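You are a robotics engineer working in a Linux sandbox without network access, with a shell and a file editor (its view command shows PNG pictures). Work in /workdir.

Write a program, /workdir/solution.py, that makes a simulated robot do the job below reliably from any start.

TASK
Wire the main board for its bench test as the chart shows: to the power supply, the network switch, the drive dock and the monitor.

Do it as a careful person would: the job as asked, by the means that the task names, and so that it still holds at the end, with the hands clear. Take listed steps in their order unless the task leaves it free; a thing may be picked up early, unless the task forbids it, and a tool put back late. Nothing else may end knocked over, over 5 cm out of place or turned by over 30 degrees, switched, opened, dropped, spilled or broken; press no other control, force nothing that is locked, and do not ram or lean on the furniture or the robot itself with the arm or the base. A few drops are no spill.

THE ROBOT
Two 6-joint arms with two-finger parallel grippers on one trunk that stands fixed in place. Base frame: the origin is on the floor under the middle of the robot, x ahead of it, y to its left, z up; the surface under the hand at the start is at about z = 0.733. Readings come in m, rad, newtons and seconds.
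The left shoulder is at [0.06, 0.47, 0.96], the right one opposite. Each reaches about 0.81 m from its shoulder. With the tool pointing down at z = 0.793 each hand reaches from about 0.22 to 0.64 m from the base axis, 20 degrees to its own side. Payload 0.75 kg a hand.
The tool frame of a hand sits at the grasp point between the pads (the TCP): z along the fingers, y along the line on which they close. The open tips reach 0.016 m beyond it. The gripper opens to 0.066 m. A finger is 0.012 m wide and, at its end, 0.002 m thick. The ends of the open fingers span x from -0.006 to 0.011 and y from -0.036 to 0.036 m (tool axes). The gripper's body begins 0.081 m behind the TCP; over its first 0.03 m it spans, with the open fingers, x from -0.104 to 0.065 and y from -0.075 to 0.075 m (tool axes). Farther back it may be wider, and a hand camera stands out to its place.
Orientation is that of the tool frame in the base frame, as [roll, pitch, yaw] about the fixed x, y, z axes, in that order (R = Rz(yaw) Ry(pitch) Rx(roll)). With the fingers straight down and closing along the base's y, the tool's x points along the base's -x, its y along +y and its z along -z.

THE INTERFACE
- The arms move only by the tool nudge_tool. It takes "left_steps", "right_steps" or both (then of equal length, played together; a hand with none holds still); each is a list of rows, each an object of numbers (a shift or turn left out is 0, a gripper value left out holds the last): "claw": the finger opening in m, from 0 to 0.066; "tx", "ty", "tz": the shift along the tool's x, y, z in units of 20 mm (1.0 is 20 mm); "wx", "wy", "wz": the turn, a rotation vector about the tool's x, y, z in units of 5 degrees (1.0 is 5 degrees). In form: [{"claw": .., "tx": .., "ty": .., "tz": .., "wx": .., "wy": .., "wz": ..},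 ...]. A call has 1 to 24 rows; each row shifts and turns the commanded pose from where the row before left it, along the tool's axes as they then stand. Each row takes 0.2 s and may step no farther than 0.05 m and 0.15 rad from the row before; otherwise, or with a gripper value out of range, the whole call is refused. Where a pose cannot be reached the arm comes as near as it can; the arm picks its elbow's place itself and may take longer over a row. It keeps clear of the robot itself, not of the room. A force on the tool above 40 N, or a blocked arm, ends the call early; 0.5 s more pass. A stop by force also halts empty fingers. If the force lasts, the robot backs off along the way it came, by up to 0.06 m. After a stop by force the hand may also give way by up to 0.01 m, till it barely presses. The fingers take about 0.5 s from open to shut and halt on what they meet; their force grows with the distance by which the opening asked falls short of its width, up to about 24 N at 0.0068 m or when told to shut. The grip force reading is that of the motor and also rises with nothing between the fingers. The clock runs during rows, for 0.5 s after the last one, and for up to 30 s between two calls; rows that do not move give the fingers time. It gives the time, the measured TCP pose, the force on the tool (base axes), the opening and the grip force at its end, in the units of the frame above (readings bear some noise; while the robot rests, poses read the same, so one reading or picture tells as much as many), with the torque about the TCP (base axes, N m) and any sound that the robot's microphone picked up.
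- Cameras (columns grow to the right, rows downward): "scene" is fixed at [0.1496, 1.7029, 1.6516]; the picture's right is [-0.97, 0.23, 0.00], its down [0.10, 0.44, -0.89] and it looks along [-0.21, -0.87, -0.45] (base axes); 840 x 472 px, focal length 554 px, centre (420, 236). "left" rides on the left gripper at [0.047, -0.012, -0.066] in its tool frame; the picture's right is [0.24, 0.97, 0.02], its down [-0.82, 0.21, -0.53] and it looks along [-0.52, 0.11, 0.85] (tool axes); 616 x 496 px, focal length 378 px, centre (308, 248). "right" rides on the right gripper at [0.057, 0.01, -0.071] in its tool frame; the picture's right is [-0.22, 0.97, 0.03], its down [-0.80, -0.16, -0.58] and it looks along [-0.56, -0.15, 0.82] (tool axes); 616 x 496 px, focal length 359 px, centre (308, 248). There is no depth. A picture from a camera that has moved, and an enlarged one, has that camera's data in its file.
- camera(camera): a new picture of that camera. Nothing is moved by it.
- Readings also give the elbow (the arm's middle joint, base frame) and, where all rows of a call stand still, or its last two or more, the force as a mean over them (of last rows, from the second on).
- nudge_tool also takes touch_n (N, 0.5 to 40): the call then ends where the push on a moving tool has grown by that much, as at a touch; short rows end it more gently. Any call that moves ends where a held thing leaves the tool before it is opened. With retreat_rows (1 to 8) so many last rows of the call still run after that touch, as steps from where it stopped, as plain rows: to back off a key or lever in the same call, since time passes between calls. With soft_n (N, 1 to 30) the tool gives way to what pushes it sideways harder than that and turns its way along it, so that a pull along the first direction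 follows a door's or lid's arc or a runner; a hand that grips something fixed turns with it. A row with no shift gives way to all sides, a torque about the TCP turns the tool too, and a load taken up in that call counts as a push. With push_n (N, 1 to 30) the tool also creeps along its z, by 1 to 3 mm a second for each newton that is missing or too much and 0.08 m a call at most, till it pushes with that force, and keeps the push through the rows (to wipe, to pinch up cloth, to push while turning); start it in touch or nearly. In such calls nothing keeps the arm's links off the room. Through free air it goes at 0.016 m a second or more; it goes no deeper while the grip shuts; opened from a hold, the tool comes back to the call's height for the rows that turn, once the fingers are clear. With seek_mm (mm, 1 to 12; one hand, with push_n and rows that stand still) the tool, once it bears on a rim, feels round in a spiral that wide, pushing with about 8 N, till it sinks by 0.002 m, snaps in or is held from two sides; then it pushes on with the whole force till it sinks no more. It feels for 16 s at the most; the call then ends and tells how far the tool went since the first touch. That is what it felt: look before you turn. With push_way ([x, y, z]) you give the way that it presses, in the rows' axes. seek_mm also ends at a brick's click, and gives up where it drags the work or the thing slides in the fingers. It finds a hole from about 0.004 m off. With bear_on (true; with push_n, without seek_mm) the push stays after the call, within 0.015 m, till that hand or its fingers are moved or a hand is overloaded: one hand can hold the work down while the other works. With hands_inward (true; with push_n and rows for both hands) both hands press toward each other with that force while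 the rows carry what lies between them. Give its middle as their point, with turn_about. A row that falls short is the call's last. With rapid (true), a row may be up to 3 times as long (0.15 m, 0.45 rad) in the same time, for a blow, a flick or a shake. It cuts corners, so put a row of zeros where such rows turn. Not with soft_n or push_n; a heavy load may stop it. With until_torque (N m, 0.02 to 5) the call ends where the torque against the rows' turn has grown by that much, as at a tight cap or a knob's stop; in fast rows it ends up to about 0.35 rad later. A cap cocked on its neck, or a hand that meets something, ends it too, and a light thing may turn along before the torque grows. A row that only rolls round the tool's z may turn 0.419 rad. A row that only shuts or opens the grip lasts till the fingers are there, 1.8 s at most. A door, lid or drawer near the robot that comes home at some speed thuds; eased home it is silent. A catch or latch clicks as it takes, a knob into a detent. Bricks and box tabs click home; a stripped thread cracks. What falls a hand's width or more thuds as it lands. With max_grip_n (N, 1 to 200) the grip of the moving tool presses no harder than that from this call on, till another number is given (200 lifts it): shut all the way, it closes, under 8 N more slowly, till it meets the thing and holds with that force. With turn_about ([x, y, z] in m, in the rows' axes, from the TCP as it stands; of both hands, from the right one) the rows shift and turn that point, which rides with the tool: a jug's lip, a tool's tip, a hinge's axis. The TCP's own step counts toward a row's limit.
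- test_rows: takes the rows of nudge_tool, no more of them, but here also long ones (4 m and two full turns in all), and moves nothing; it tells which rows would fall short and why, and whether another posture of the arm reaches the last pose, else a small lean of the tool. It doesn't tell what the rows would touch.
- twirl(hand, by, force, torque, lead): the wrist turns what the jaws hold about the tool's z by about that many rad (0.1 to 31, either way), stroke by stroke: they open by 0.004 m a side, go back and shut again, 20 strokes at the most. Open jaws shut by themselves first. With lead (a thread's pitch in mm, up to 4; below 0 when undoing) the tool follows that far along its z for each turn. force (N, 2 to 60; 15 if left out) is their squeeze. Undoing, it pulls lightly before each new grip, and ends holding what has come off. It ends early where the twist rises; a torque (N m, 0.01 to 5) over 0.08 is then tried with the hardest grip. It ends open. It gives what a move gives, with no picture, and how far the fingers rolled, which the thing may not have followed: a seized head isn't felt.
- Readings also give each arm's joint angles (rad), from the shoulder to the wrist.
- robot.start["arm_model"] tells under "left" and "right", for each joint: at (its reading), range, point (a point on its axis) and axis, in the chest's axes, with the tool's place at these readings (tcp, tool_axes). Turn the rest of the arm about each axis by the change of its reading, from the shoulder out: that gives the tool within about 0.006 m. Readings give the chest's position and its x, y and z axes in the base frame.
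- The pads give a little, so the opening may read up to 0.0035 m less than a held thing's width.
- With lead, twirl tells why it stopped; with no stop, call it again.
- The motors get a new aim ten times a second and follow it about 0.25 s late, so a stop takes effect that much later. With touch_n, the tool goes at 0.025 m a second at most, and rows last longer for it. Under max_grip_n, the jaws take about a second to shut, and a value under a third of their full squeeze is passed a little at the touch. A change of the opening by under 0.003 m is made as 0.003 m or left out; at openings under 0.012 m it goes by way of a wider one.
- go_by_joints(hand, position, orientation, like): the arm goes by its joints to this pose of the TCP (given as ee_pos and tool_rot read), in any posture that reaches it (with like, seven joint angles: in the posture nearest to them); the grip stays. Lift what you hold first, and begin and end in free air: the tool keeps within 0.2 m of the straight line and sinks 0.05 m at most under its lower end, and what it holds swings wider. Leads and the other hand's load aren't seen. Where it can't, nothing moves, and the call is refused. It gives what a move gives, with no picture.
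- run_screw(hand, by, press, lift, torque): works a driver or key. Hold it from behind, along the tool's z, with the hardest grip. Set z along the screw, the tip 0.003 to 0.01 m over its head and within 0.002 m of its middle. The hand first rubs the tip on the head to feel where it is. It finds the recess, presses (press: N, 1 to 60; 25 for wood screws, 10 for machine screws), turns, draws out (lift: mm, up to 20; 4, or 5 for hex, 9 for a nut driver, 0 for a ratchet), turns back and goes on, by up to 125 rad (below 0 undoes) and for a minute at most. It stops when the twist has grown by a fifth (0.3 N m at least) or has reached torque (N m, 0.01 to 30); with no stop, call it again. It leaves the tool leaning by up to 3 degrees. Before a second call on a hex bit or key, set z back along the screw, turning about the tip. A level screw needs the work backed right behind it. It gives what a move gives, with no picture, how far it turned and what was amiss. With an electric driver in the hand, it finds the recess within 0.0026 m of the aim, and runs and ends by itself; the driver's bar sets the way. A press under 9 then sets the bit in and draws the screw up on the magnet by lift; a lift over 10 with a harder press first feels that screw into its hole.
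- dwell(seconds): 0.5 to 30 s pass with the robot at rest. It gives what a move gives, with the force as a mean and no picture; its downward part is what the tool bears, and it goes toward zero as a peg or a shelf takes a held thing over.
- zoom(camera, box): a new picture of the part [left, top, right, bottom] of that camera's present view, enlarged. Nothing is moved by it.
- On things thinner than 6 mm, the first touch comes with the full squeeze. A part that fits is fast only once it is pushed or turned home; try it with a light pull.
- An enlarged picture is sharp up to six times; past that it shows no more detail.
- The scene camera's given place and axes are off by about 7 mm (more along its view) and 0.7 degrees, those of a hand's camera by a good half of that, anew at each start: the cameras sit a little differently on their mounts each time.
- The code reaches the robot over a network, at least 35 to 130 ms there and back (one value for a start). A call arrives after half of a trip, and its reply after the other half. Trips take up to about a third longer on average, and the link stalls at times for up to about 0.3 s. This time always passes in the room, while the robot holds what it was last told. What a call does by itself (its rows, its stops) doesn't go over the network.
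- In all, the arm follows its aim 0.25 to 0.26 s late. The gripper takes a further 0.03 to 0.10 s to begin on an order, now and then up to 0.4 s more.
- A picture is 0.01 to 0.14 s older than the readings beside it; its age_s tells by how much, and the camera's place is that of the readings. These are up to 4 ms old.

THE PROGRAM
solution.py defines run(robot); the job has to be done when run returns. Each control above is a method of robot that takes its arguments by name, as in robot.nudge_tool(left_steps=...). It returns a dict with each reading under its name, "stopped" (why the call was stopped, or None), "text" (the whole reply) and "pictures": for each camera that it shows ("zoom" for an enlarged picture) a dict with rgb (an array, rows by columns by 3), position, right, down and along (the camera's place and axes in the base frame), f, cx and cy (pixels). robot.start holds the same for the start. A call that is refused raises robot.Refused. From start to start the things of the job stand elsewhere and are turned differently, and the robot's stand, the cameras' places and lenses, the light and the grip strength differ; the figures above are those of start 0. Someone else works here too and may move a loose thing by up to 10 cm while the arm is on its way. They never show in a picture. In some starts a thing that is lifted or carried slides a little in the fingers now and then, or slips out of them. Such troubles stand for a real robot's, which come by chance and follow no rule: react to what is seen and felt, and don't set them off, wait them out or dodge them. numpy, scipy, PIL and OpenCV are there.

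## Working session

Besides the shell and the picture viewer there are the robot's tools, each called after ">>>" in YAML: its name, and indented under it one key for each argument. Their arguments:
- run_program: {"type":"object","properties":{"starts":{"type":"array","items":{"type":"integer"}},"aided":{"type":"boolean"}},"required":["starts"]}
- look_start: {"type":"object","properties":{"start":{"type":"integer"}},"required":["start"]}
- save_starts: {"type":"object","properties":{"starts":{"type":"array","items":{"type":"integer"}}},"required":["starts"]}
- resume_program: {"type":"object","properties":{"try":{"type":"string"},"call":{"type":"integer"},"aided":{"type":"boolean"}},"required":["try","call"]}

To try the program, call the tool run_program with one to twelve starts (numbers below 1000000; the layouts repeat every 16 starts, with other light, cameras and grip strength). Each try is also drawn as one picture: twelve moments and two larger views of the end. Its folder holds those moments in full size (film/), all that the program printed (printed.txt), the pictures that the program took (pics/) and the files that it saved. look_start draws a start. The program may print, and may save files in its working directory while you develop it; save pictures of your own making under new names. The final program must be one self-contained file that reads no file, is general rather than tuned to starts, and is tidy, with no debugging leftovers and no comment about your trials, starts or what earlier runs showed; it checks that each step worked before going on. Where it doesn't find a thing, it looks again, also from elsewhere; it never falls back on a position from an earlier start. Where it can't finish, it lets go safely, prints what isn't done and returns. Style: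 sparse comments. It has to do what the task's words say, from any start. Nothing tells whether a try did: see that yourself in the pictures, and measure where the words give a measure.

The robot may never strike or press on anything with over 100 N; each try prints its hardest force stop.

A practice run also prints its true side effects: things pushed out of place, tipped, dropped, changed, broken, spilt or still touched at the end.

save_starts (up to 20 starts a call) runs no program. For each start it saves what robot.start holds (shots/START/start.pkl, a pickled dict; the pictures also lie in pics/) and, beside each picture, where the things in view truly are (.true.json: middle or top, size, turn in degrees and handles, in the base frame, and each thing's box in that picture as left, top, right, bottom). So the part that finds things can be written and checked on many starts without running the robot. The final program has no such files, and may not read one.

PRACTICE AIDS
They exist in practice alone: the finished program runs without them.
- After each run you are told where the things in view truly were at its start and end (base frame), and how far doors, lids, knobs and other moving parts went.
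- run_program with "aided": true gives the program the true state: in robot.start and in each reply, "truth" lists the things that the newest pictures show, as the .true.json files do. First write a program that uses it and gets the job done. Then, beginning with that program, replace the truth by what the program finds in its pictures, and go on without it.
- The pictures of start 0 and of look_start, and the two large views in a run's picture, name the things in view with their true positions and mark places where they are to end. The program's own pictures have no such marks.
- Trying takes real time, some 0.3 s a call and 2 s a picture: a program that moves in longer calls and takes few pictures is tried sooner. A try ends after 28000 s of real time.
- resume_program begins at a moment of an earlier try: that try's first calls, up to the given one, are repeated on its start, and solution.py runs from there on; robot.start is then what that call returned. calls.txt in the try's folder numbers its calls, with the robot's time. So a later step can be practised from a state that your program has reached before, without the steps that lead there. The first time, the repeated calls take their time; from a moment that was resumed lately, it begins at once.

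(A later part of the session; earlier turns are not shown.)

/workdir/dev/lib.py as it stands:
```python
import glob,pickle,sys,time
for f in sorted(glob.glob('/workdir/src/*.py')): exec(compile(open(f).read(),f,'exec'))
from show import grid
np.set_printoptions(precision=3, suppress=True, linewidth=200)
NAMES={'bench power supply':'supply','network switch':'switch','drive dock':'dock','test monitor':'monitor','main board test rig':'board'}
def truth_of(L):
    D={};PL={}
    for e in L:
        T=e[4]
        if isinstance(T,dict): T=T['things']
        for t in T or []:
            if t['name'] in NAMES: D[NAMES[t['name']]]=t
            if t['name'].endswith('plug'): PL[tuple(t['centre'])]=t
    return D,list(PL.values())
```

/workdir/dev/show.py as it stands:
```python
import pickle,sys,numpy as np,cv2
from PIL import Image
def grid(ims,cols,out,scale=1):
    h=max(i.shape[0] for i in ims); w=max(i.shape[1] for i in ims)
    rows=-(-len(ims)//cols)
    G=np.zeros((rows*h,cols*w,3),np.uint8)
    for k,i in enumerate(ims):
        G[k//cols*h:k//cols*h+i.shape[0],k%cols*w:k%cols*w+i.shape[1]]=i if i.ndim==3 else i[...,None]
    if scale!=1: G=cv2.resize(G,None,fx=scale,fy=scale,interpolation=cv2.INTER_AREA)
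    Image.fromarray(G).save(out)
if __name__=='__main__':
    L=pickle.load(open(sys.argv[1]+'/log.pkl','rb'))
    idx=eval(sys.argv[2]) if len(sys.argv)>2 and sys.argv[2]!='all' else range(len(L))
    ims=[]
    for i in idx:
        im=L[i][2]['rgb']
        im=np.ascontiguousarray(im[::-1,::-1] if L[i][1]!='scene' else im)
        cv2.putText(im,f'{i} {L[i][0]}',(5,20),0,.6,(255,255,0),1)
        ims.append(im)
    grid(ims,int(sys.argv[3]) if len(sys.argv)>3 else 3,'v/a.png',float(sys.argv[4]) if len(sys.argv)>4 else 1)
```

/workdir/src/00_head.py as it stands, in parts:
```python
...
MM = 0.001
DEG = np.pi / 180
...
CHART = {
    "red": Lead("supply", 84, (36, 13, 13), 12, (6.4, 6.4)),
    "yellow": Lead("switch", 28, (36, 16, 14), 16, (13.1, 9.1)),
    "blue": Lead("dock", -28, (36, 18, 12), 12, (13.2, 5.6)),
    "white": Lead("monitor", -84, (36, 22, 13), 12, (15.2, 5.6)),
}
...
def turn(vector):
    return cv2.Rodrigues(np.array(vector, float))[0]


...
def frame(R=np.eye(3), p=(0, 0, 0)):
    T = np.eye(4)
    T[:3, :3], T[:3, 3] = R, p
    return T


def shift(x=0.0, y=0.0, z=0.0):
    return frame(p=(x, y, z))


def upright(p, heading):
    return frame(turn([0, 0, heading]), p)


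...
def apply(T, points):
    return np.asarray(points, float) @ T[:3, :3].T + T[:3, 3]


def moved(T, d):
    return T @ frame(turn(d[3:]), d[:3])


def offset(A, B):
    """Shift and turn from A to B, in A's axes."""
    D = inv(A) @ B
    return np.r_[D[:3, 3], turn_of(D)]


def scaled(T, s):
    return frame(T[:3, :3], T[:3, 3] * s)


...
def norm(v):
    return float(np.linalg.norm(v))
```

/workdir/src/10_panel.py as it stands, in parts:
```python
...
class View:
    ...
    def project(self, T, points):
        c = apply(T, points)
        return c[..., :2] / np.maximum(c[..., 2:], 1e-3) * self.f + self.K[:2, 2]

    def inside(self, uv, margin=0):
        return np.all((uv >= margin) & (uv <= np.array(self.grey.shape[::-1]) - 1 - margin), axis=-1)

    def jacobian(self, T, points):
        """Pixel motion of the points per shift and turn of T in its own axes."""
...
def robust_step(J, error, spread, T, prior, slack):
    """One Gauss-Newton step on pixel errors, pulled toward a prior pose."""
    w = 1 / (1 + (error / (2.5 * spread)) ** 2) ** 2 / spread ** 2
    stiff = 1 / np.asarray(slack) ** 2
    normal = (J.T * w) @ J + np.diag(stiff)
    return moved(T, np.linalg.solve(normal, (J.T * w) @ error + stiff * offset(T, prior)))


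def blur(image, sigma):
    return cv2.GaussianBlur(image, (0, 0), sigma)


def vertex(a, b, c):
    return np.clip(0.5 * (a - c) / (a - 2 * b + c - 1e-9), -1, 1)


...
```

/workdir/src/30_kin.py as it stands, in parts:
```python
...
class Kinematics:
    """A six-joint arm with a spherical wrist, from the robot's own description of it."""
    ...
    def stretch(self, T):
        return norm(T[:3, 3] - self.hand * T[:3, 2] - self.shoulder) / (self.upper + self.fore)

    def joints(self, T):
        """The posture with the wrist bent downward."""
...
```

```bash
cd /workdir && cat > dev/t2.py <<'E'
from lib import *
L=pickle.load(open('runs/004_start0/log.pkl','rb'))
for i in (8,24,26,36,64,80,82,96,98):
    a,z=View(L[i][2]),View(L[i+1][2]); w=cv2.warpPerspective(a.rgb,z.K@np.linalg.inv(a.K),(616,496))
    r=blur(z.rgb,8)/blur(w,8); print(L[i][0],round(z.f/a.f,1),r[248,308],r[20,20],r[470,590],'noise',(z.rgb-blur(z.rgb,2))[20:60,20:60].std((0,1)),'finger',a.rgb[400:420,10:30].mean((0,1)))
E
python3 dev/t2.py
```

```text
switch 2.2 [1.11  1.12  1.075] [1.098 1.148 0.697] [1.183 1.172 1.084] noise [5.678 4.602 3.333] finger [18.757 16.923 16.462]
red 3.3 [1.184 1.112 0.833] [1.154 1.143 1.062] [1.153 1.15  1.073] noise [2.222 2.182 2.242] finger [23.743 19.823 16.64 ]
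red 3.3 [1.052 1.045 0.978] [1.066 1.068 1.   ] [1.086 1.07  1.001] noise [2.241 2.285 2.207] finger [21.65  16.905 13.517]
yellow 3.3 [1.151 1.157 0.709] [1.15  1.15  1.073] [1.118 1.101 1.033] noise [2.238 2.204 2.155] finger [42.877 39.627 36.735]
dock 2.1 [0.734 0.705 0.686] [0.917 0.864 0.822] [0.939 0.893 0.806] noise [1.219 1.211 1.203] finger [35.635 33.763 30.147]
blue 3.3 [0.877 0.752 0.691] [0.881 0.839 0.799] [0.864 0.818 0.779] noise [1.225 1.204 1.221] finger [35.515 35.193 31.94 ]
blue 3.3 [0.977 0.916 0.872] [1.015 0.948 0.894] [0.95  0.891 0.836] noise [1.948 1.46  1.663] finger [30.103 28.57  25.192]
white 3.3 [1.025 0.956 0.896] [0.987 0.926 0.879] [1.009 0.951 0.904] noise [1.226 1.236 1.242] finger [32.213 30.593 27.01 ]
white 3.3 [0.973 0.923 0.883] [1.002 0.956 0.901] [0.956 0.908 0.866] noise [1.242 1.232 1.237] finger [37.188 35.915 31.987]
```

```bash
cd /workdir && cat > src/20_plug.py <<'E'


# ---------------------------------------------------------------- plugs and fingers

# Weights on log R, G, B that rise on a plug, and how far below the plug's own value its edge lies.
TINT = {
    "red": ((1, -1, 0), 0.3, 0.7),
    "yellow": ((0.3, 0.7, -1), 0.35, 0.8),
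    "blue": ((-1, 0, 1.25), 0.17, 0.47),
    "white": ((2.2, 0, -1.2), 0.3, 0.7),
}
RELIEF = (12, 3.8, 2.9)
CABLE_RADIUS = 2.3
FINGER_END = np.array([(-10.5, 2.3, -10), (-2.2, 0, 15), (7.8, 0, 15), (7.8, 1.5, 15), (11.8, 10.4, -5)]) * MM


def ring(x, radius, n=36):
    a = np.linspace(0, 2 * np.pi, n, endpoint=False)
    return np.c_[np.full(n, x), radius * np.cos(a), radius * np.sin(a)]


@functools.cache
def plug_parts(colour):
    """Convex point clouds of a plug's body and its strain relief."""
    length, width, height = CHART[colour].body
    arc = np.linspace(0, np.pi / 2, 5)
    if colour == "red":
        body = np.vstack([ring(x + sign * ROUND[0] * (np.sin(a) - 1), width / 2 + ROUND[0] * (np.cos(a) - 1))
                          for x, sign in ((0, 1), (-length, -1)) for a in arc])
    else:
        corner = np.array([(np.sin(a), np.cos(a) * np.cos(b), np.cos(a) * np.sin(b)) for a in arc for b in arc])
        corner = ROUND[1] * (corner - 1) + np.array([length, width, height]) / 2
        body = np.vstack([corner * (x, y, z) for x in (1, -1) for y in (1, -1) for z in (1, -1)])
        body[:, 0] -= length / 2
    return body * MM, np.vstack([ring(-length, RELIEF[1]), ring(-length - RELIEF[0], RELIEF[2])]) * MM


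ROUND = [1.0, 1.5]


def along_path(points, spacing):
    """Evenly spaced points on a polyline, with the direction at each."""
    run = np.r_[0, np.cumsum(np.linalg.norm(np.diff(points, axis=0), axis=1))]
    at = np.arange(spacing / 2, run[-1], spacing)
    k = np.searchsorted(run, at) - 1
    way = (points[k + 1] - points[k]) / (run[k + 1] - run[k])[:, None]
    return points[k] + way * (at - run[k])[:, None], way


def normals_of(view, T, points, way):
    d = view.project(T, points + 0.1 * MM * way) - view.project(T, points)
    return np.c_[d[:, 1], -d[:, 0]] / (np.linalg.norm(d, axis=1, keepdims=True) + 1e-12)


def plug_outline(view, colour, T):
    """Points on the plug's outline and their outward normals in the picture."""
    clouds = plug_parts(colour)
    pixels = [view.project(T, cloud).astype(np.float32) for cloud in clouds]
    hulls = [cv2.convexHull(uv, returnPoints=False)[:, 0] for uv in pixels]
    margin = 0.8 * MM * view.f / max(T[2, 3], 0.02)
    points, normals = [], []
    for k in (0, 1):
        p, way = along_path(clouds[k][np.r_[hulls[k], hulls[k][0]]], MM)
        other = pixels[1 - k][hulls[1 - k]]
        free = np.array([cv2.pointPolygonTest(other, tuple(uv), True) < -margin for uv in view.project(T, p)])
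        if k:
            free &= abs(way[:, 0]) > 0.9
        points.append(p[free])
        normals.append(normals_of(view, T, p, way)[free])
    return np.vstack(points), np.vstack(normals)


def sample(image, uv):
    uv = np.asarray(uv, np.float32)
    return cv2.remap(image, uv[..., 0], uv[..., 1], cv2.INTER_LINEAR, borderMode=cv2.BORDER_REPLICATE)


def find_edges(view, field, uv, normals, reach, sharp=None):
    """Where the field falls along each normal, in pixels from uv, and whether it does."""
    t = np.arange(-round(reach) - 6, round(reach) + 7)
    rays = uv[:, None] + t[:, None] * normals[:, None]
    profile = sample(field, rays)
    fall = (profile[:, :-4] - profile[:, 4:]) * (0.5 + 0.5 * profile[:, :-4])
    j = (fall[:, 4:-4] * (1 - 0.5 * (t[6:-6] / (reach + 1)) ** 2)).argmax(axis=1) + 4
    rows = np.arange(len(uv))
    found = (fall[rows, j] > 0.22) & view.inside(uv, 3)
    if sharp is not None:
        colours = sample(sharp, rays)
        fall = np.linalg.norm(colours[:, 1:-3] - colours[:, 3:-1], axis=2)
        j = j - 2 + fall[rows[:, None], j[:, None] + np.arange(-2, 3)].argmax(axis=1)
    return t[j + 2] + vertex(fall[rows, j - 1], fall[rows, j], fall[rows, j + 1]), found


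def ramp(value, zero, one):
    return np.clip((value - zero) / (one - zero), 0, 1)


def plug_field(view, colour, T):
    """1 where the picture has the colour of the plug that is thought to be at T, else 0."""
    weights, near, far = TINT[colour]
    logs = np.log(blur(view.rgb, 0.8) + 15)
    tint = logs @ np.float32(weights)
    length, _, height = CHART[colour].body
    spots = np.array([[(-x * length, y, height / 2) for x in np.linspace(0.2, 0.85, 8)] for y in (-3, 0, 3)])
    uv = view.project(T, spots * MM)
    own = np.percentile(sample(tint, uv), 60)
    if colour in ("red", "yellow"):
        near, far = near * max(1, own / 1.1), far * max(1, own / 1.1)
    field = ramp(tint, own - far, own - near)
    if colour == "white":
        warmth = logs[..., 0] - logs[..., 2]
        field *= ramp(warmth - np.median(sample(warmth, uv)), 0.5, 0.25)
    return field.astype(np.float32)


def fit_plug(view, colour, guess, slack, reach=3):
    """Pose of a plug in the camera (nominal scale) and the share of its outline that was found."""
    T = guess
    sharp = blur(view.rgb, 0.7)
    for stage, span in enumerate((reach, reach, reach * 0.7, 1.5, 1.5, 1.0, 0.7, 0.7)):
        if T[2, 3] < 0.03:
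            return guess, 0.0
        if stage in (0, 3):
            field = plug_field(view, colour, T)
        per_mm = view.f * MM / T[2, 3]
        points, normals = plug_outline(view, colour, T)
        error, found = find_edges(view, field, view.project(T, points), normals, max(2.5, span * per_mm),
                                  sharp if stage > 3 else None)
        J = np.einsum("nk,nkj->nj", normals, view.jacobian(T, points))
        T = robust_step(J[found], error[found], max(0.6, 0.2 * span * per_mm), T, guess, slack)
    return T, float(np.mean(found & (abs(error) < max(1.0, 0.3 * per_mm))))


def colour_masks(view, mat):
    """Soft masks of the four lead colours, judged against the colour of the mat."""
    r, g, b = np.moveaxis(np.log(blur(view.rgb, 0.8) + 12) - np.log(mat + 12), 2, 0)
    warm, green = r - b, g - (r + b) / 2
    masks = {
        "red": np.minimum(ramp(r - g, 0.45, 0.75), ramp(green, -0.05, -0.2)),
        "yellow": np.minimum(ramp(g - b, 0.5, 0.8), ramp(r - g, -0.1, 0.05)),
        "blue": np.minimum(ramp(warm, -0.2, -0.45), ramp(b, -0.9, -0.6)),
        "white": np.min([ramp(r + 1.2 * warm, 0.35, 0.65), ramp(warm, 0.02, 0.1), ramp(warm, 0.7, 0.55),
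                         ramp(r, -0.1, 0.1)], axis=0),
    }
    return {colour: mask.astype(np.float32) for colour, mask in masks.items()}


def best_cover(view, colour, mask, poses, shifts):
    """Of these poses, each tried with these shifts (camera axes), the one whose outline suits the mask."""
    best = (-1, None)
    for T in poses:
        points, normals = plug_outline(view, colour, T)
        uv = view.project(np.eye(4), apply(T, points)[::2] + shifts[:, None])
        out = normals[::2] * 2 * MM * view.f / T[2, 3]
        score = (sample(mask, uv - out) - 0.8 * sample(mask, uv + out)).mean(axis=1)
        if score.max() > best[0]:
            best = (score.max(), frame(p=shifts[score.argmax()]) @ T)
    return best


def lying_plugs(view, camera, table_z, colour, mask, allowed):
    """World poses (nominal scale) of the plugs of one colour that lie on the table, with their quality."""
    length, width, height = CHART[colour].body
    z = table_z + height / 2 * MM
    corner = camera[:2, 3] + 0.2 * camera[:2, 2] - 0.3
    to_camera = inv(camera)
    H = view.K @ np.c_[to_camera[:3, :2] * MM, apply(to_camera, (*corner, z))]
    top = cv2.warpPerspective(mask, H, (600, 600), flags=cv2.INTER_LINEAR | cv2.WARP_INVERSE_MAP)
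    thick = cv2.distanceTransform((top > 0.5).astype(np.uint8), cv2.DIST_L2, 5)
    rows, columns = np.nonzero((thick > 0.36 * width) & (thick < 22))
    spots = np.c_[corner + np.c_[columns, rows] * MM, np.full(len(rows), z)][np.argsort(-thick[rows, columns])]
    spots = spots[allowed(spots) & (apply(to_camera, spots)[:, 2] > 0.06)]
    steps = np.arange(-12, 13, 2) * MM
    shifts = np.array([(x, y, 0) for x in steps for y in steps]) @ camera[:3, :3]
    plugs = []
    for _ in range(8):
        if not len(spots):
            break
        poses = [to_camera @ upright(spots[0], a * DEG) @ shift(length / 2 * MM) for a in range(0, 360, 10)]
        score, T = best_cover(view, colour, mask, poses, shifts)
        spots = spots[np.linalg.norm(spots - spots[0], axis=1) > 0.014]
        if score < 0.4:
            continue
        T, quality = fit_plug(view, colour, T, [5 * MM, 5 * MM, 0.5 * MM, 1.5 * DEG, 1 * DEG, 8 * DEG])
        if quality > 0.45:
            plug = camera @ T
            local = apply(inv(plug), spots) / MM
            spots = spots[(abs(local[:, 0] + length / 2 + 4) > length / 2 + 8) | (abs(local[:, 1]) > width / 2 + 3)]
            plugs.append((plug, quality))
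    return plugs


def fit_fingers(view, bright, guess, opening):
    """Pose of the tool in the camera, from the dark fingertips in front of the brightest background seen."""
    field = ramp(np.log(blur(bright, 0.8) + 15), np.log(55), np.log(135)).astype(np.float32)
    path = FINGER_END + (0, opening / 2, 0)
    points, way = (np.vstack(part) for part in zip(along_path(path[::-1], MM), along_path(path * (1, -1, 1), MM)))
    normals = normals_of(view, guess, points, way)
    steps = np.arange(-9, 9.1, 1) * MM
    shifts = np.array([(x, y, z) for x in steps for y in steps for z in steps[::3]])
    uv = view.project(np.eye(4), apply(guess, points) + shifts[:, None])
    score = (sample(field, uv + 4 * normals) - sample(field, uv - 4 * normals)).mean(axis=1)
    T = frame(p=shifts[score.argmax()]) @ guess
    for span in (8, 6, 4, 3, 3):
        error, found = find_edges(view, 1 - field, view.project(T, points), normals, span, bright[..., None] * np.ones(2, np.float32))
        J = np.einsum("nk,nkj->nj", normals, view.jacobian(T, points))
        T = robust_step(J[found], error[found], 0.25 * span, T, guess, [3 * MM] * 3 + [0.1 * DEG] * 3)
    return T, float(np.mean(found & (abs(error) < 1.5)))
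E
cat > dev/t.py <<'E'
from lib import *
import lib
L=pickle.load(open('runs/004_start0/log.pkl','rb'))
def draw(v,c,T):
    im=v.rgb.astype(np.uint8).copy(); p,n=plug_outline(v,c,T)
    for u in v.project(T,p): cv2.circle(im,tuple((u*16).astype(int)),24,(0,255,0),-1,cv2.LINE_AA,4)
    return im
F={c:[] for c in CHART}
for i,(n,h,P,S,_) in enumerate(L):
    if n not in CHART: continue
    v,z=View(P),View(L[i+1][2]); M=colour_masks(v,np.median(v.rgb[:200].reshape(-1,3),0)); t0=time.time()
    pl=lying_plugs(v,scaled(v.pose,1/.973),.727/.973,n,M[n],lambda p:np.ones(len(p),bool))
    c=[(norm(z.project(inv(scaled(v.pose,1/.973))@T,[-.018,0,0])-[308,248]),inv(scaled(v.pose,1/.973))@T,q) for T,q in pl]
    if not c: print(i,n,'none'); continue
    d,T,q=min(c,key=lambda c:c[0])
    for k in range(2): T,q2=fit_plug(z,n,T,[.02]*3+[.2]*3)
    print(i,n,len(pl),round(q,2),round(q2,2),round(time.time()-t0,2),end=' | ')
    if q2>.25: F[n].append([z,T])
pickle.dump(F,open('dev/plugfits.pkl','wb'))
grid([draw(z,c,T) for c in F for z,T in F[c][:4]],4,'v/a.png',.6)
E
python3 dev/t.py
```

```text
24 red 1 0.76 0.67 0.13 | 26 red 2 0.74 0.99 0.12 | 28 red 2 0.74 0.96 0.13 | 30 red 6 0.55 0.72 0.41 | 32 red 2 0.79 0.77 0.12 | 34 red 3 0.79 0.75 0.4 | 36 yellow 2 0.64 0.69 0.14 | 38 yellow 3 0.71 0.71 0.18 | 40 yellow 2 0.64 0.64 0.13 | 42 yellow 6 0.51 0.53 0.36 | 44 yellow 2 0.69 0.68 0.14 | 46 yellow 2 0.71 0.66 0.13 | 80 blue 1 0.54 0.0 0.13 | 82 blue 2 0.71 0.7 0.13 | 84 blue 1 0.82 0.81 0.19 | 86 blue 3 0.66 0.68 0.43 | 88 blue 4 0.75 0.69 0.31 | 90 blue 4 0.67 0.57 0.24 | 92 white 2 0.55 0.45 0.14 | 94 white 2 0.55 0.47 0.14 | 96 white none
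98 white 4 0.72 0.7 0.45 | 100 white 2 0.72 0.58 0.14 | 102 white 1 0.67 0.67 0.35 | 
```

View /workdir/v/a.png

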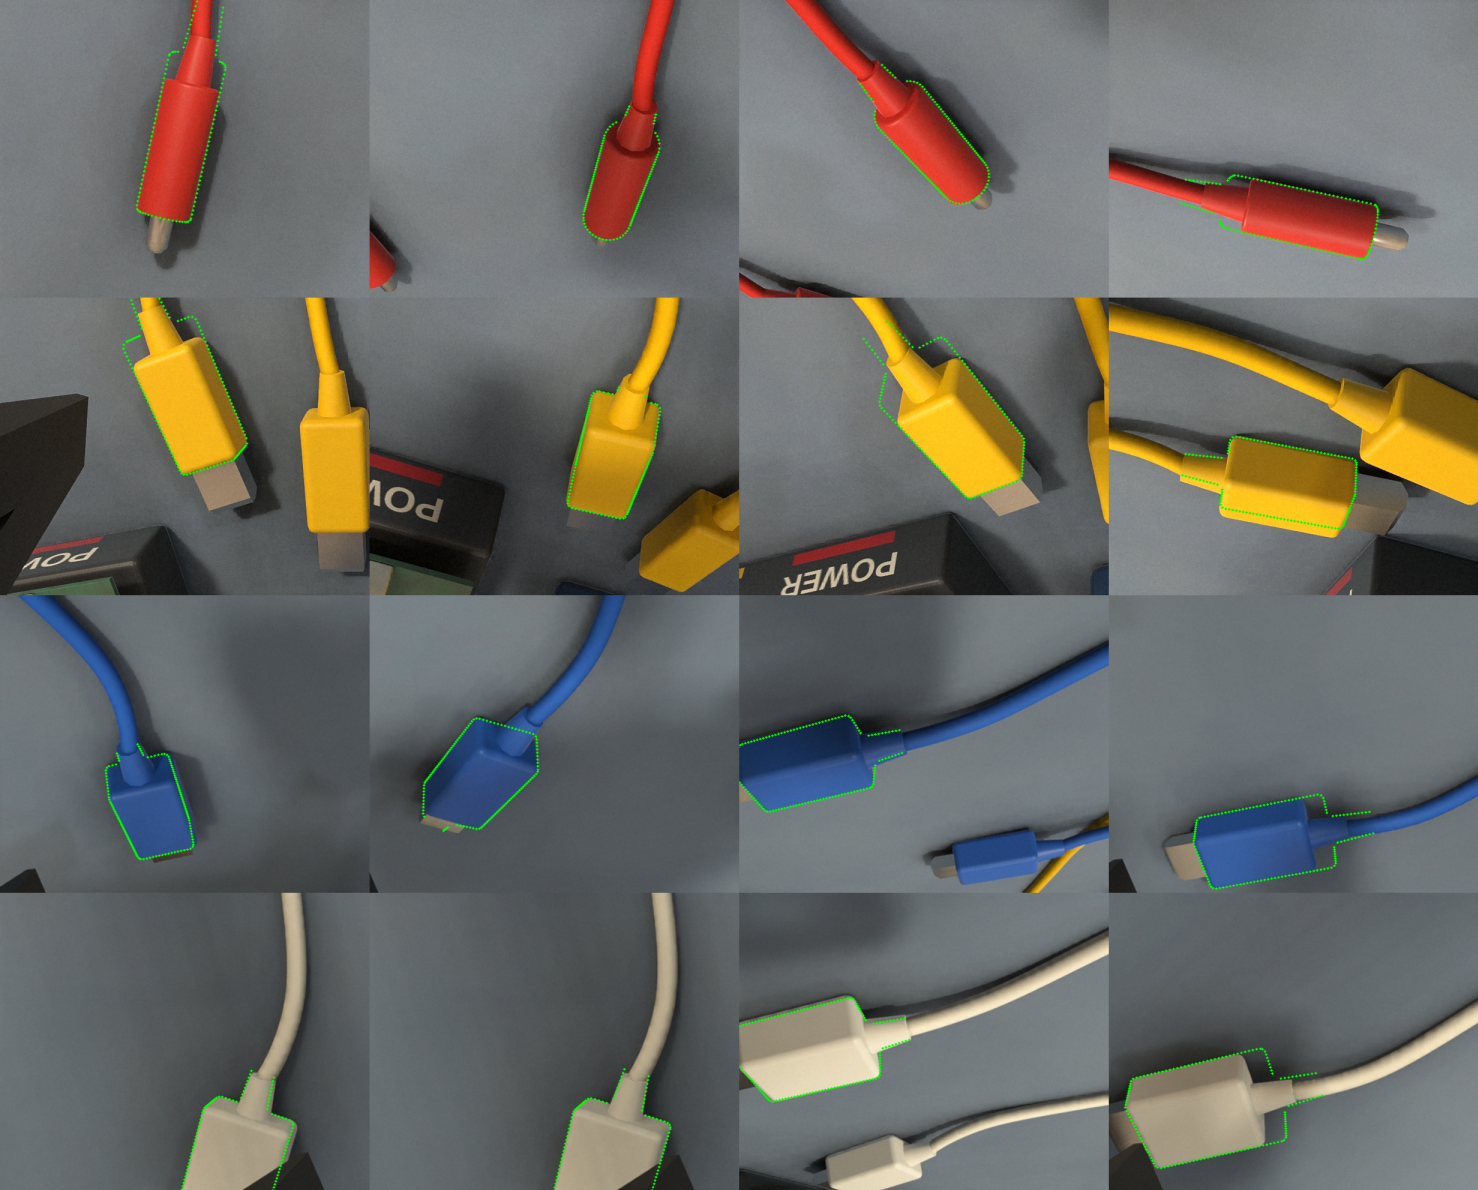

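```bash
cd /workdir && sed -i 's/(36, 13, 13), 12/(30, 13, 13), 9/; s/(36, 16, 14), 16/(30, 16, 14), 13/; s/(36, 18, 12), 12/(30, 18, 12), 9/; s/(36, 22, 13), 12/(30, 22, 13), 9/' src/00_head.py && sed -i 's/RELIEF = (12, 3.8, 2.9)/RELIEF = (10, 4.0, 3.0)/' src/20_plug.py && python3 dev/t.py && echo && cat > dev/t2.py <<'E'
from lib import *
import lib
F=pickle.load(open('dev/plugfits.pkl','rb'))
def setd(c,d):
    w=CHART[c].body[1]; CHART[c]=CHART[c]._replace(body=(d[0],w,w if c=='red' else d[1])); ROUND[:]=[d[2]]*2; lib.RELIEF=tuple(d[3:6]); plug_parts.cache_clear()
for c in F:
    d=np.array([30,CHART[c].body[2],1.3,10,4,3.]); setd(c,d)
    V=[]
    for z,T in F[c]:
        T,q=fit_plug(z,c,T,[.02]*3+[.2]*3)
        if q>.6: V.append([z,T])
    for it in range(3):
        PT=[]
        for z,T in V:
            p,n=plug_outline(z,c,T); uv=z.project(T,p); e,f=find_edges(z,plug_field(z,c,T),uv,n,8,blur(z.rgb,.7)); PT.append(((uv+e[:,None]*n)[f],(p[:,0]<-d[0]*MM-1e-5)[f]))
        def res(x):
            setd(c,x[:6]); out=[]
            for k,((z,T),(uv,part)) in enumerate(zip(V,PT)):
                T=moved(T,x[6+6*k:][:6]*[MM,MM,MM,DEG,DEG,DEG]); hs=[cv2.convexHull(z.project(T,cl).astype(np.float32)) for cl in plug_parts(c)]
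                out+=[cv2.pointPolygonTest(hs[int(b)],tuple(u),True) for u,b in zip(uv,part)]
            return np.r_[out,x[6:]*.05,(x[:6]-d)*.5]
        x=np.r_[d,np.zeros(6*len(V))]
        for k in range(4):
            e=res(x); J=np.array([(res(x+.03*np.eye(len(x))[j])-e)/.03 for j in range(len(x))]).T; w=1/(1+(e/.7)**2)**2; x-=np.linalg.solve((J.T*w)@J,(J.T*w)@e)
        d=x[:6]; setd(c,d)
        for k in range(len(V)): V[k][1]=moved(V[k][1],x[6+6*k:][:6]*[MM,MM,MM,DEG,DEG,DEG])
    print(c,len(V),d.round(2),'med res px',np.median(abs(e)).round(2))
E
python3 dev/t2.py
```

```text
24 red 1 0.92 1.0 0.1 | 26 red 2 0.96 1.0 0.11 | 28 red 3 0.99 1.0 0.15 | 30 red 1 0.45 1.0 0.37 | 32 red 2 0.93 1.0 0.11 | 34 red 2 0.82 0.94 0.37 | 36 yellow 2 0.97 1.0 0.12 | 38 yellow 2 1.0 0.67 0.11 | 40 yellow 2 0.97 1.0 0.11 | 42 yellow 5 0.53 1.0 0.38 | 44 yellow 2 0.98 1.0 0.12 | 46 yellow 2 0.82 0.8 0.12 | 80 blue 2 0.57 0.89 0.13 | 82 blue 2 0.73 0.62 0.11 | 84 blue 1 0.99 1.0 0.18 | 86 blue 3 0.89 0.85 0.37 | 88 blue 5 0.95 0.98 0.27 | 90 blue 4 0.92 0.78 0.21 | 92 white 2 0.66 0.5 0.13 | 94 white 2 0.66 0.55 0.12 | 96 white none
98 white 4 0.98 0.83 0.39 | 100 white 3 0.9 0.9 0.17 | 102 white 1 0.78 0.67 0.34 | 
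red 6 [30.22 13.    0.88 10.04  4.14  2.97] med res px 0.13
yellow 6 [29.54 13.87  2.04  9.68  4.15  2.98] med res px 0.09
blue 6 [29.97 11.94  1.85  9.67  4.09  2.98] med res px 0.16
white 3 [29.68 12.75  2.08  9.99  4.05  2.9 ] med res px 0.08
```

```bash
cd /workdir && python3 - <<'E'
s=open('src/20_plug.py').read()
s=s.replace("RELIEF = (10, 4.0, 3.0)","RELIEF = (10, 4.12, 3.0)").replace("\n\nROUND = [1.0, 1.5]\n","").replace("ROUND[0]","0.9").replace("ROUND[1]","2")
open('src/20_plug.py','w').write(s)
E
cat > dev/t.py <<'E'
from lib import *
import json
def tool(S,h): return frame(Rotation.from_euler('xyz',S[h+'_tool_rot']).as_matrix(),S[h+'_ee_pos'])
A=[]
for s in range(12):
    L=pickle.load(open(f'runs/005_start{s}/log.pkl','rb')); st=pickle.load(open(f'shots/{s}/start.pkl','rb'))
    for h in SIDE:
        V=[View(e[2]) for e in L if e[1]==h]; br=np.percentile([v.rgb.max(2) for v in V],80,axis=0).astype(np.float32)
        G=inv(View(st['pictures'][h]).pose)@tool(st,h); T,q=fit_fingers(V[0],br,G,.066); A.append(np.r_[offset(G,T)[:3]*1e3,q,inv(G)[:3,3]*1e3])
A=np.array(A); print(A[::2].mean(0),A[1::2].mean(0),A.std(0),A[:,3].round(2))
KIN={h:Kinematics(st['arm_model'][h],np.array(st['chest position'])) for h in SIDE}
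def grip(P,th): return P@frame(turn([0,-th,0])@np.diag([-1.,1,-1]),(-.014,0,-.003))@shift(-.0028,0,-.015)
TH=np.arange(5,46,5)
def ok(h,P):
    o=''
    for th in TH:
        T=grip(P,th*DEG); q=KIN[h].joints(T); o+='R' if KIN[h].stretch(T)>.985 else 's' if q[5]<.2 else 'f' if abs(q[4])>2.4 or abs(q[6])>2.9 else '.'
    return o
LAY={}
for s in range(16):
    L=[(0,0,0,0,json.load(open(f))['things']) for f in glob.glob(f'shots/{s}/pics/*true.json')]
    if s<12: L+=pickle.load(open(f'runs/005_start{s}/log.pkl','rb'))
    D,PL=truth_of(L); sc=D['switch']['size'][0]/.11
    W={n:upright([*t['centre'][:2],t['foot_top_z'][0]+.044*sc],np.radians(t['yaw']+90))@shift(-(.0605 if n=='supply' else .065)*sc) for n,t in D.items()}
    LAY[s]=(W,PL,sc)
    for c,lead in CHART.items():
        if lead.device not in W or 'board' not in W: continue
        ps=[W[lead.device],W['board']@shift(y=lead.board_y*MM*sc)]+[upright(t['centre'],np.radians(t['yaw']+90))@shift(.015) for t in PL if t['name'].startswith(c)]
        r={h:[ok(h,P) for P in ps] for h in SIDE}
        good=lambda a,b:any(r[h][a][k]==r[h][b][k]=='.' for h in SIDE for k in (3,4))
        if not(good(0,2) and good(1,3) or good(0,3) and good(1,2)): print(s,c,*[h[0]+' '+' '.join(r[h]) for h in SIDE])
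pickle.dump(LAY,open('dev/lay.pkl','wb'))
E
python3 dev/t.py
```

```text
[ -2.42    0.03   -3.367   0.022  51.763 -12.562 -69.25 ] [ -1.012  -2.469  -4.444   0.026  51.351  13.093 -70.71 ] [ 7.128  7.062  1.616  0.017  3.127 13.354  2.28 ] [0.03 0.03 0.01 0.04 0.01 0.03 0.04 0.02 0.02 0.03 0.   0.   0.   0.02 0.01 0.03 0.01 0.01 0.06 0.04 0.06 0.03 0.01 0.01]
0 yellow l ......... RRRRRRRRR ......... ......... r RRRRRRRRR R........ RRRRRRRRR RRRRRRR..
2 white l RRRRRRRRR RRRRRRRRR RRRRRRRRR RRRRRRRRR r ......... ......... ...ssffff .......ff
4 red l ......... RRRRRRR.. ......... ......... r RRRRRRRRR RRRR..... RRRRRRRRR RRRRRRRRR
5 red l ......... ......... ...ss.fff .......ff r RRRRRRRRR RRRRRRRR. RRRRRRRRR RRRRRRRRR
7 blue l RRRRRRRRR RRRRR.... RRRRRR... RRRRRRRRR r ......... RRRRR.... ......... .........
8 red l ....sssff ......... .......ff ...sssfff r RRRRRRRRR RRRRRRRRR RRRRRRRRR RRRRRRRRR
8 white l RRRRRRRRR RRRRR.... RRRRRRRRR RRRRRRRRR r ......... RRRRRRRR. ......... .........
9 red l ........f ......... ..sssffff ...sssfff r RRRRRRRRR RRRRRRRRR RRRRRRRRR RRRRRRRRR
11 red l ....ss.ff ......... ....s..ff ..sssffff r RRRRRRRRR RRRRRRRRR RRRRRRRRR RRRRRRRRR
11 white l RRRRRRRRR RRRRRRRRR RRRRRRRRR RRRRRRRRR r ......... RR....... ......... ...sssfff
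13 red l ......... RRRRRRR.. ......... ......... r RRRRRRRRR RRRR..... RRRRRRRRR RRRRRRRRR
```

```bash
cd /workdir && ls . src dev runs && cat src/00_head.py src/10_panel.py
```

```text
.:
dev
pics
runs
shots
solution.py
src
start0
tab.py
v

dev:
base.py
cal.pkl
e1.py
e2.py
e3.py
e4.py
gauge.pkl
lay.pkl
lib.py
mk1.py
mk2.py
mk3.py
mk4.py
mk5.py
plugfits.pkl
show.py
surv.pkl
surv2.pkl
t.py
t2.py
tpl0.pkl
truecam.pkl

runs:
002_start1
003_start0
004_start0
005_start0
005_start1
005_start10
005_start11
005_start2
005_start3
005_start4
005_start5
005_start6
005_start7
005_start8
005_start9
006_start13

src:
00_head.py
10_panel.py
20_plug.py
30_kin.py
90_lettering.py
"""Wires the main board to the supply, the switch, the dock and the monitor.

Panels and plugs are located in the hand cameras by fitting their known shapes. Each plug is taken by its
sides, lined up with its socket by sight, pushed home and checked.
"""
import base64
import functools
from collections import namedtuple

import cv2
import numpy as np
from scipy.optimize import least_squares
from scipy.spatial.transform import Rotation

MM = 0.001
DEG = np.pi / 180
SIDE = {"left": 1, "right": -1}

# Sizes are nominal, in mm; the actual scale is measured. Frames of panels and plugs: x points the way a
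# plug goes in, y left, z up. A panel's origin is on its face, at socket height; a plug's at its shoulder.
Lead = namedtuple("Lead", "device board_y body tip hole")
CHART = {
    "red": Lead("supply", 84, (30, 13, 13), 9, (6.4, 6.4)),
    "yellow": Lead("switch", 28, (30, 16, 14), 13, (13.1, 9.1)),
    "blue": Lead("dock", -28, (30, 18, 12), 9, (13.2, 5.6)),
    "white": Lead("monitor", -84, (30, 22, 13), 9, (15.2, 5.6)),
}
SOCKET_Z = 44

# size is depth, width, height; each word is y, z, half width.
Panel = namedtuple("Panel", "size words")
PANELS = {
    "supply": Panel((130, 100, 130), [(0, 19.5, 17), (0, -29.5, 45)]),
    "switch": Panel((130, 110, 75), [(0, 19.5, 17), (0, -29.5, 50)]),
    "dock": Panel((130, 100, 75), [(0, 19.5, 17), (0, -29.5, 41)]),
    "monitor": Panel((130, 110, 75), [(0, 19.5, 24), (0, -26, 49)]),
    "board": Panel((130, 240, 56), [(84, -30.5, 22), (28, -30.5, 16), (-28, -30.5, 16), (-84, -30.5, 22)]),
}


# ---------------------------------------------------------------- geometry

def turn(vector):
    return cv2.Rodrigues(np.array(vector, float))[0]


def turn_of(R):
    return Rotation.from_matrix(R[:3, :3]).as_rotvec()


def frame(R=np.eye(3), p=(0, 0, 0)):
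    T = np.eye(4)
    T[:3, :3], T[:3, 3] = R, p
    return T


def shift(x=0.0, y=0.0, z=0.0):
    return frame(p=(x, y, z))


def upright(p, heading):
    return frame(turn([0, 0, heading]), p)


def heading_of(T):
    return np.arctan2(T[1, 0], T[0, 0])


def inv(T):
    return frame(T[:3, :3].T, -T[:3, :3].T @ T[:3, 3])


def apply(T, points):
    return np.asarray(points, float) @ T[:3, :3].T + T[:3, 3]


def moved(T, d):
    return T @ frame(turn(d[3:]), d[:3])


def offset(A, B):
    """Shift and turn from A to B, in A's axes."""
    D = inv(A) @ B
    return np.r_[D[:3, 3], turn_of(D)]


def scaled(T, s):
    return frame(T[:3, :3], T[:3, 3] * s)


def wrap(angle):
    return (angle + np.pi) % (2 * np.pi) - np.pi


def norm(v):
    return float(np.linalg.norm(v))


# ---------------------------------------------------------------- pictures

class View:
    def __init__(self, picture):
        self.rgb = np.asarray(picture["rgb"], np.float32)
        self.f = picture["f"]
        self.K = np.array([[self.f, 0, picture["cx"] - 0.5], [0, self.f, picture["cy"] - 0.5], [0, 0, 1]])
        axes = np.array([picture["right"], picture["down"], picture["along"]], float).T
        self.pose = frame(Rotation.from_matrix(axes).as_matrix(), picture["position"])
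        self.grey = self.rgb.min(axis=2)

    def project(self, T, points):
        c = apply(T, points)
        return c[..., :2] / np.maximum(c[..., 2:], 1e-3) * self.f + self.K[:2, 2]

    def inside(self, uv, margin=0):
        return np.all((uv >= margin) & (uv <= np.array(self.grey.shape[::-1]) - 1 - margin), axis=-1)

    def jacobian(self, T, points):
        """Pixel motion of the points per shift and turn of T in its own axes."""
        c = apply(T, points)
        by_point = np.zeros((len(c), 2, 3))
        by_point[:, 0, 0] = by_point[:, 1, 1] = self.f / c[:, 2]
        by_point[:, :, 2] = -self.f * c[:, :2] / c[:, 2:] ** 2
        by_shift = by_point @ T[:3, :3]
        return np.concatenate([by_shift, np.cross(points[:, None], by_shift)], axis=2)

    def face_on(self, T, corner, size, step):
        """The plane x = 0 of T as seen from the front; corner is the y, z of its first pixel."""
        H = self.K @ np.c_[-T[:3, 1] * step, -T[:3, 2] * step, apply(T, (0, *corner))]
        shrink = step * self.f / max(T[2, 3], 0.03)
        grey = cv2.GaussianBlur(self.grey, (0, 0), 0.4 * shrink) if shrink > 1.2 else self.grey
        return cv2.warpPerspective(grey, H, size, flags=cv2.INTER_LINEAR | cv2.WARP_INVERSE_MAP,
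                                   borderMode=cv2.BORDER_REPLICATE)


def robust_step(J, error, spread, T, prior, slack):
    """One Gauss-Newton step on pixel errors, pulled toward a prior pose."""
    w = 1 / (1 + (error / (2.5 * spread)) ** 2) ** 2 / spread ** 2
    stiff = 1 / np.asarray(slack) ** 2
    normal = (J.T * w) @ J + np.diag(stiff)
    return moved(T, np.linalg.solve(normal, (J.T * w) @ error + stiff * offset(T, prior)))


def blur(image, sigma):
    return cv2.GaussianBlur(image, (0, 0), sigma)


def vertex(a, b, c):
    return np.clip(0.5 * (a - c) / (a - 2 * b + c - 1e-9), -1, 1)


# ---------------------------------------------------------------- panels

def sockets_of(name):
    return {c: lead.board_y if name == "board" else 0 for c, lead in CHART.items()
            if name in ("board", lead.device)}


@functools.cache
def panel_image(name, step):
    """Drawing of a panel at step mm a pixel, the y, z of its first pixel, and its marks."""
    (_, width, height), words = PANELS[name]
    y0, z0 = width / 2 - 2, height - SOCKET_Z - 2
    y, z = np.meshgrid(np.arange(y0, -y0 - 0.1, -0.25), np.arange(z0, 1.9 - SOCKET_Z, -0.25))
    ground = {"supply": 1.0, "switch": 0.15}.get(name, 0.03)
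    image = np.full(y.shape, ground, np.float32)
    lettering = cv2.imdecode(np.frombuffer(base64.b64decode(LETTERING), np.uint8), cv2.IMREAD_GRAYSCALE) > 0
    column = sum(8 * w + 1 for n in list(PANELS)[:list(PANELS).index(name)] for _, _, w in PANELS[n].words)
    marks = []
    for wy, wz, w in words:
        r, c = round(4 * (z0 - wz - 6)), round(4 * (y0 - wy - w))
        image[r:r + 49, c:c + 8 * w + 1][lettering[:, column:column + 8 * w + 1]] = name != "supply"
        column += 8 * w + 1
        marks += [(v, wz, 5, 6) for v in np.linspace(wy - w + 5, wy + w - 5, round((w - 5) / 2.5) + 1)]
    for colour, sy in sockets_of(name).items():
        w, h = np.divide(CHART[colour].hole, 2)
        d = np.hypot(y - sy, z) - w if colour == "red" else np.maximum(abs(y - sy) - w, abs(z) - h)
        if name == "board":
            image[(abs(y - sy) < 13) & (abs(z) < 10.5)] = 0.6
        for edge, value in ((0.6, 0.75), (0, 0.0)):
            image += np.clip(0.5 + 4 * (edge - d), 0, 1) * (value - image)
        marks.append((sy, 0, w + 2.5, h + 2.5))
    if name == "supply":
        image[(abs(y) < 40.7) & (z > 38) & (z < 76)] = 0.1
    pick = round(step * 4)
    return blur(image, 0.9 * pick)[::pick, ::pick].copy(), (y0, z0), marks


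def match_marks(view, name, T, step, reach):
    image, (y0, z0), marks = panel_image(name, step)
    r = round(reach / step)
    size = (image.shape[1] + 2 * r, image.shape[0] + 2 * r)
    seen = blur(view.face_on(T, ((y0 + r * step) * MM, (z0 + r * step) * MM), size, step * MM), 0.8)
    coarse = T[2, 3] / view.f / (step * MM)
    image = blur(image, 0.7 * coarse) if coarse > 0.7 else image
    points, found = [], []
    for y, z, w, h in marks:
        if not view.inside(view.project(T, np.array([(0, y - w, z - h), (0, y + w, z + h)]) * MM)).all():
            continue
        c0, c1, r0, r1 = (round(v / step) for v in (y0 - y - w, y0 - y + w, z0 - z - h, z0 - z + h))
        score = cv2.matchTemplate(seen[r0:r1 + 2 * r + 1, c0:c1 + 2 * r + 1], image[r0:r1 + 1, c0:c1 + 1],
                                  cv2.TM_CCOEFF_NORMED)
        _, best, _, (c, k) = cv2.minMaxLoc(score)
        if best > 0.75 and 0 < c < 2 * r and 0 < k < 2 * r:
            dy, dz = c - r + vertex(*score[k, c - 1:c + 2]), k - r + vertex(*score[k - 1:k + 2, c])
            points.append((0.27 if z else 0, y, z))
            found.append((0, y - dy * step, z - dz * step))
    return np.reshape(points, (-1, 3)) * MM, np.reshape(found, (-1, 3)) * MM


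def fit_panel(view, name, guess, reach=8, slack=4 * DEG):
    """Pose of a panel in the camera (nominal scale) with its matched points and pixels, or None."""
    if guess[2, 3] < 0.04:
        return None
    T = guess
    fine = 0.25 if T[2, 3] / view.f < 0.45 * MM else 0.5
    for step, span in ((0.5, reach), (0.5, 3), (fine, 1.5)):
        points, found = match_marks(view, name, T, step, span)
        if len(points) < 5:
            return None
        d = found - points
        allowed = 0.8 * MM + 0.08 * np.linalg.norm(points - points[:, None], axis=2)
        agree = np.linalg.norm(d - d[:, None], axis=2) < allowed
        keep = agree[agree.sum(axis=1).argmax()]
        points, pixels = points[keep], view.project(T, found[keep])
        for spread in np.array([4, 2, 1, 0.5, 0.25, 0.12]) * MM * view.f / T[2, 3]:
            error = (pixels - view.project(T, points)).ravel()
            T = robust_step(view.jacobian(T, points).reshape(-1, 6), error, max(spread * 0.6, 0.25), T, guess,
                            [0.05] * 3 + [slack] * 3)
    good = np.linalg.norm(pixels - view.project(T, points), axis=1) < max(0.7, 0.25 * MM * view.f / T[2, 3])
    return (T, points[good], pixels[good]) if good.sum() >= 6 else None


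def search_panel(view, name, table_z, headings):
    """Finds a panel anywhere in a picture, standing on the table about one of these headings."""
    step = 1.25
    image, (y0, z0), marks = panel_image(name, step)
    pattern = image - blur(image, 3)
    camera = view.pose[:3, 3]
    drop = (camera[2] - table_z) / MM - SOCKET_Z
    hits = []
    for heading in headings:
        for distance in 130 * 1.07 ** np.arange(20):
            T = inv(view.pose) @ upright(camera, heading) @ shift(distance * MM, 0, -drop * MM)
            wide, tall = 0.75 * distance, 20 + 0.11 * (distance + drop ** 2 / distance)
            size = (image.shape[1] + round(2 * wide / step), image.shape[0] + round(2 * tall / step))
            seen = view.face_on(T, ((y0 + wide) * MM, (z0 + tall) * MM), size, step * MM)
            seen = blur(np.sqrt(seen), 0.8)
            seen -= blur(seen, 3)
            seen[::2, ::2] += 0.3
            _, best, _, (c, r) = cv2.minMaxLoc(cv2.matchTemplate(seen, pattern, cv2.TM_CCOEFF_NORMED))
            hits.append((best, T @ shift(0, (wide - c * step) * MM, (tall - r * step) * MM)))
    hits.sort(key=lambda hit: -hit[0])
    for _, T in hits[:8]:
        fit = fit_panel(view, name, T, slack=10 * DEG)
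        fit = fit and fit_panel(view, name, fit[0], slack=10 * DEG)
        if fit and len(fit[1]) >= 0.55 * len(marks) and np.ptp(fit[1][:, 2]) > 0.02:
            return fit
    return None
```

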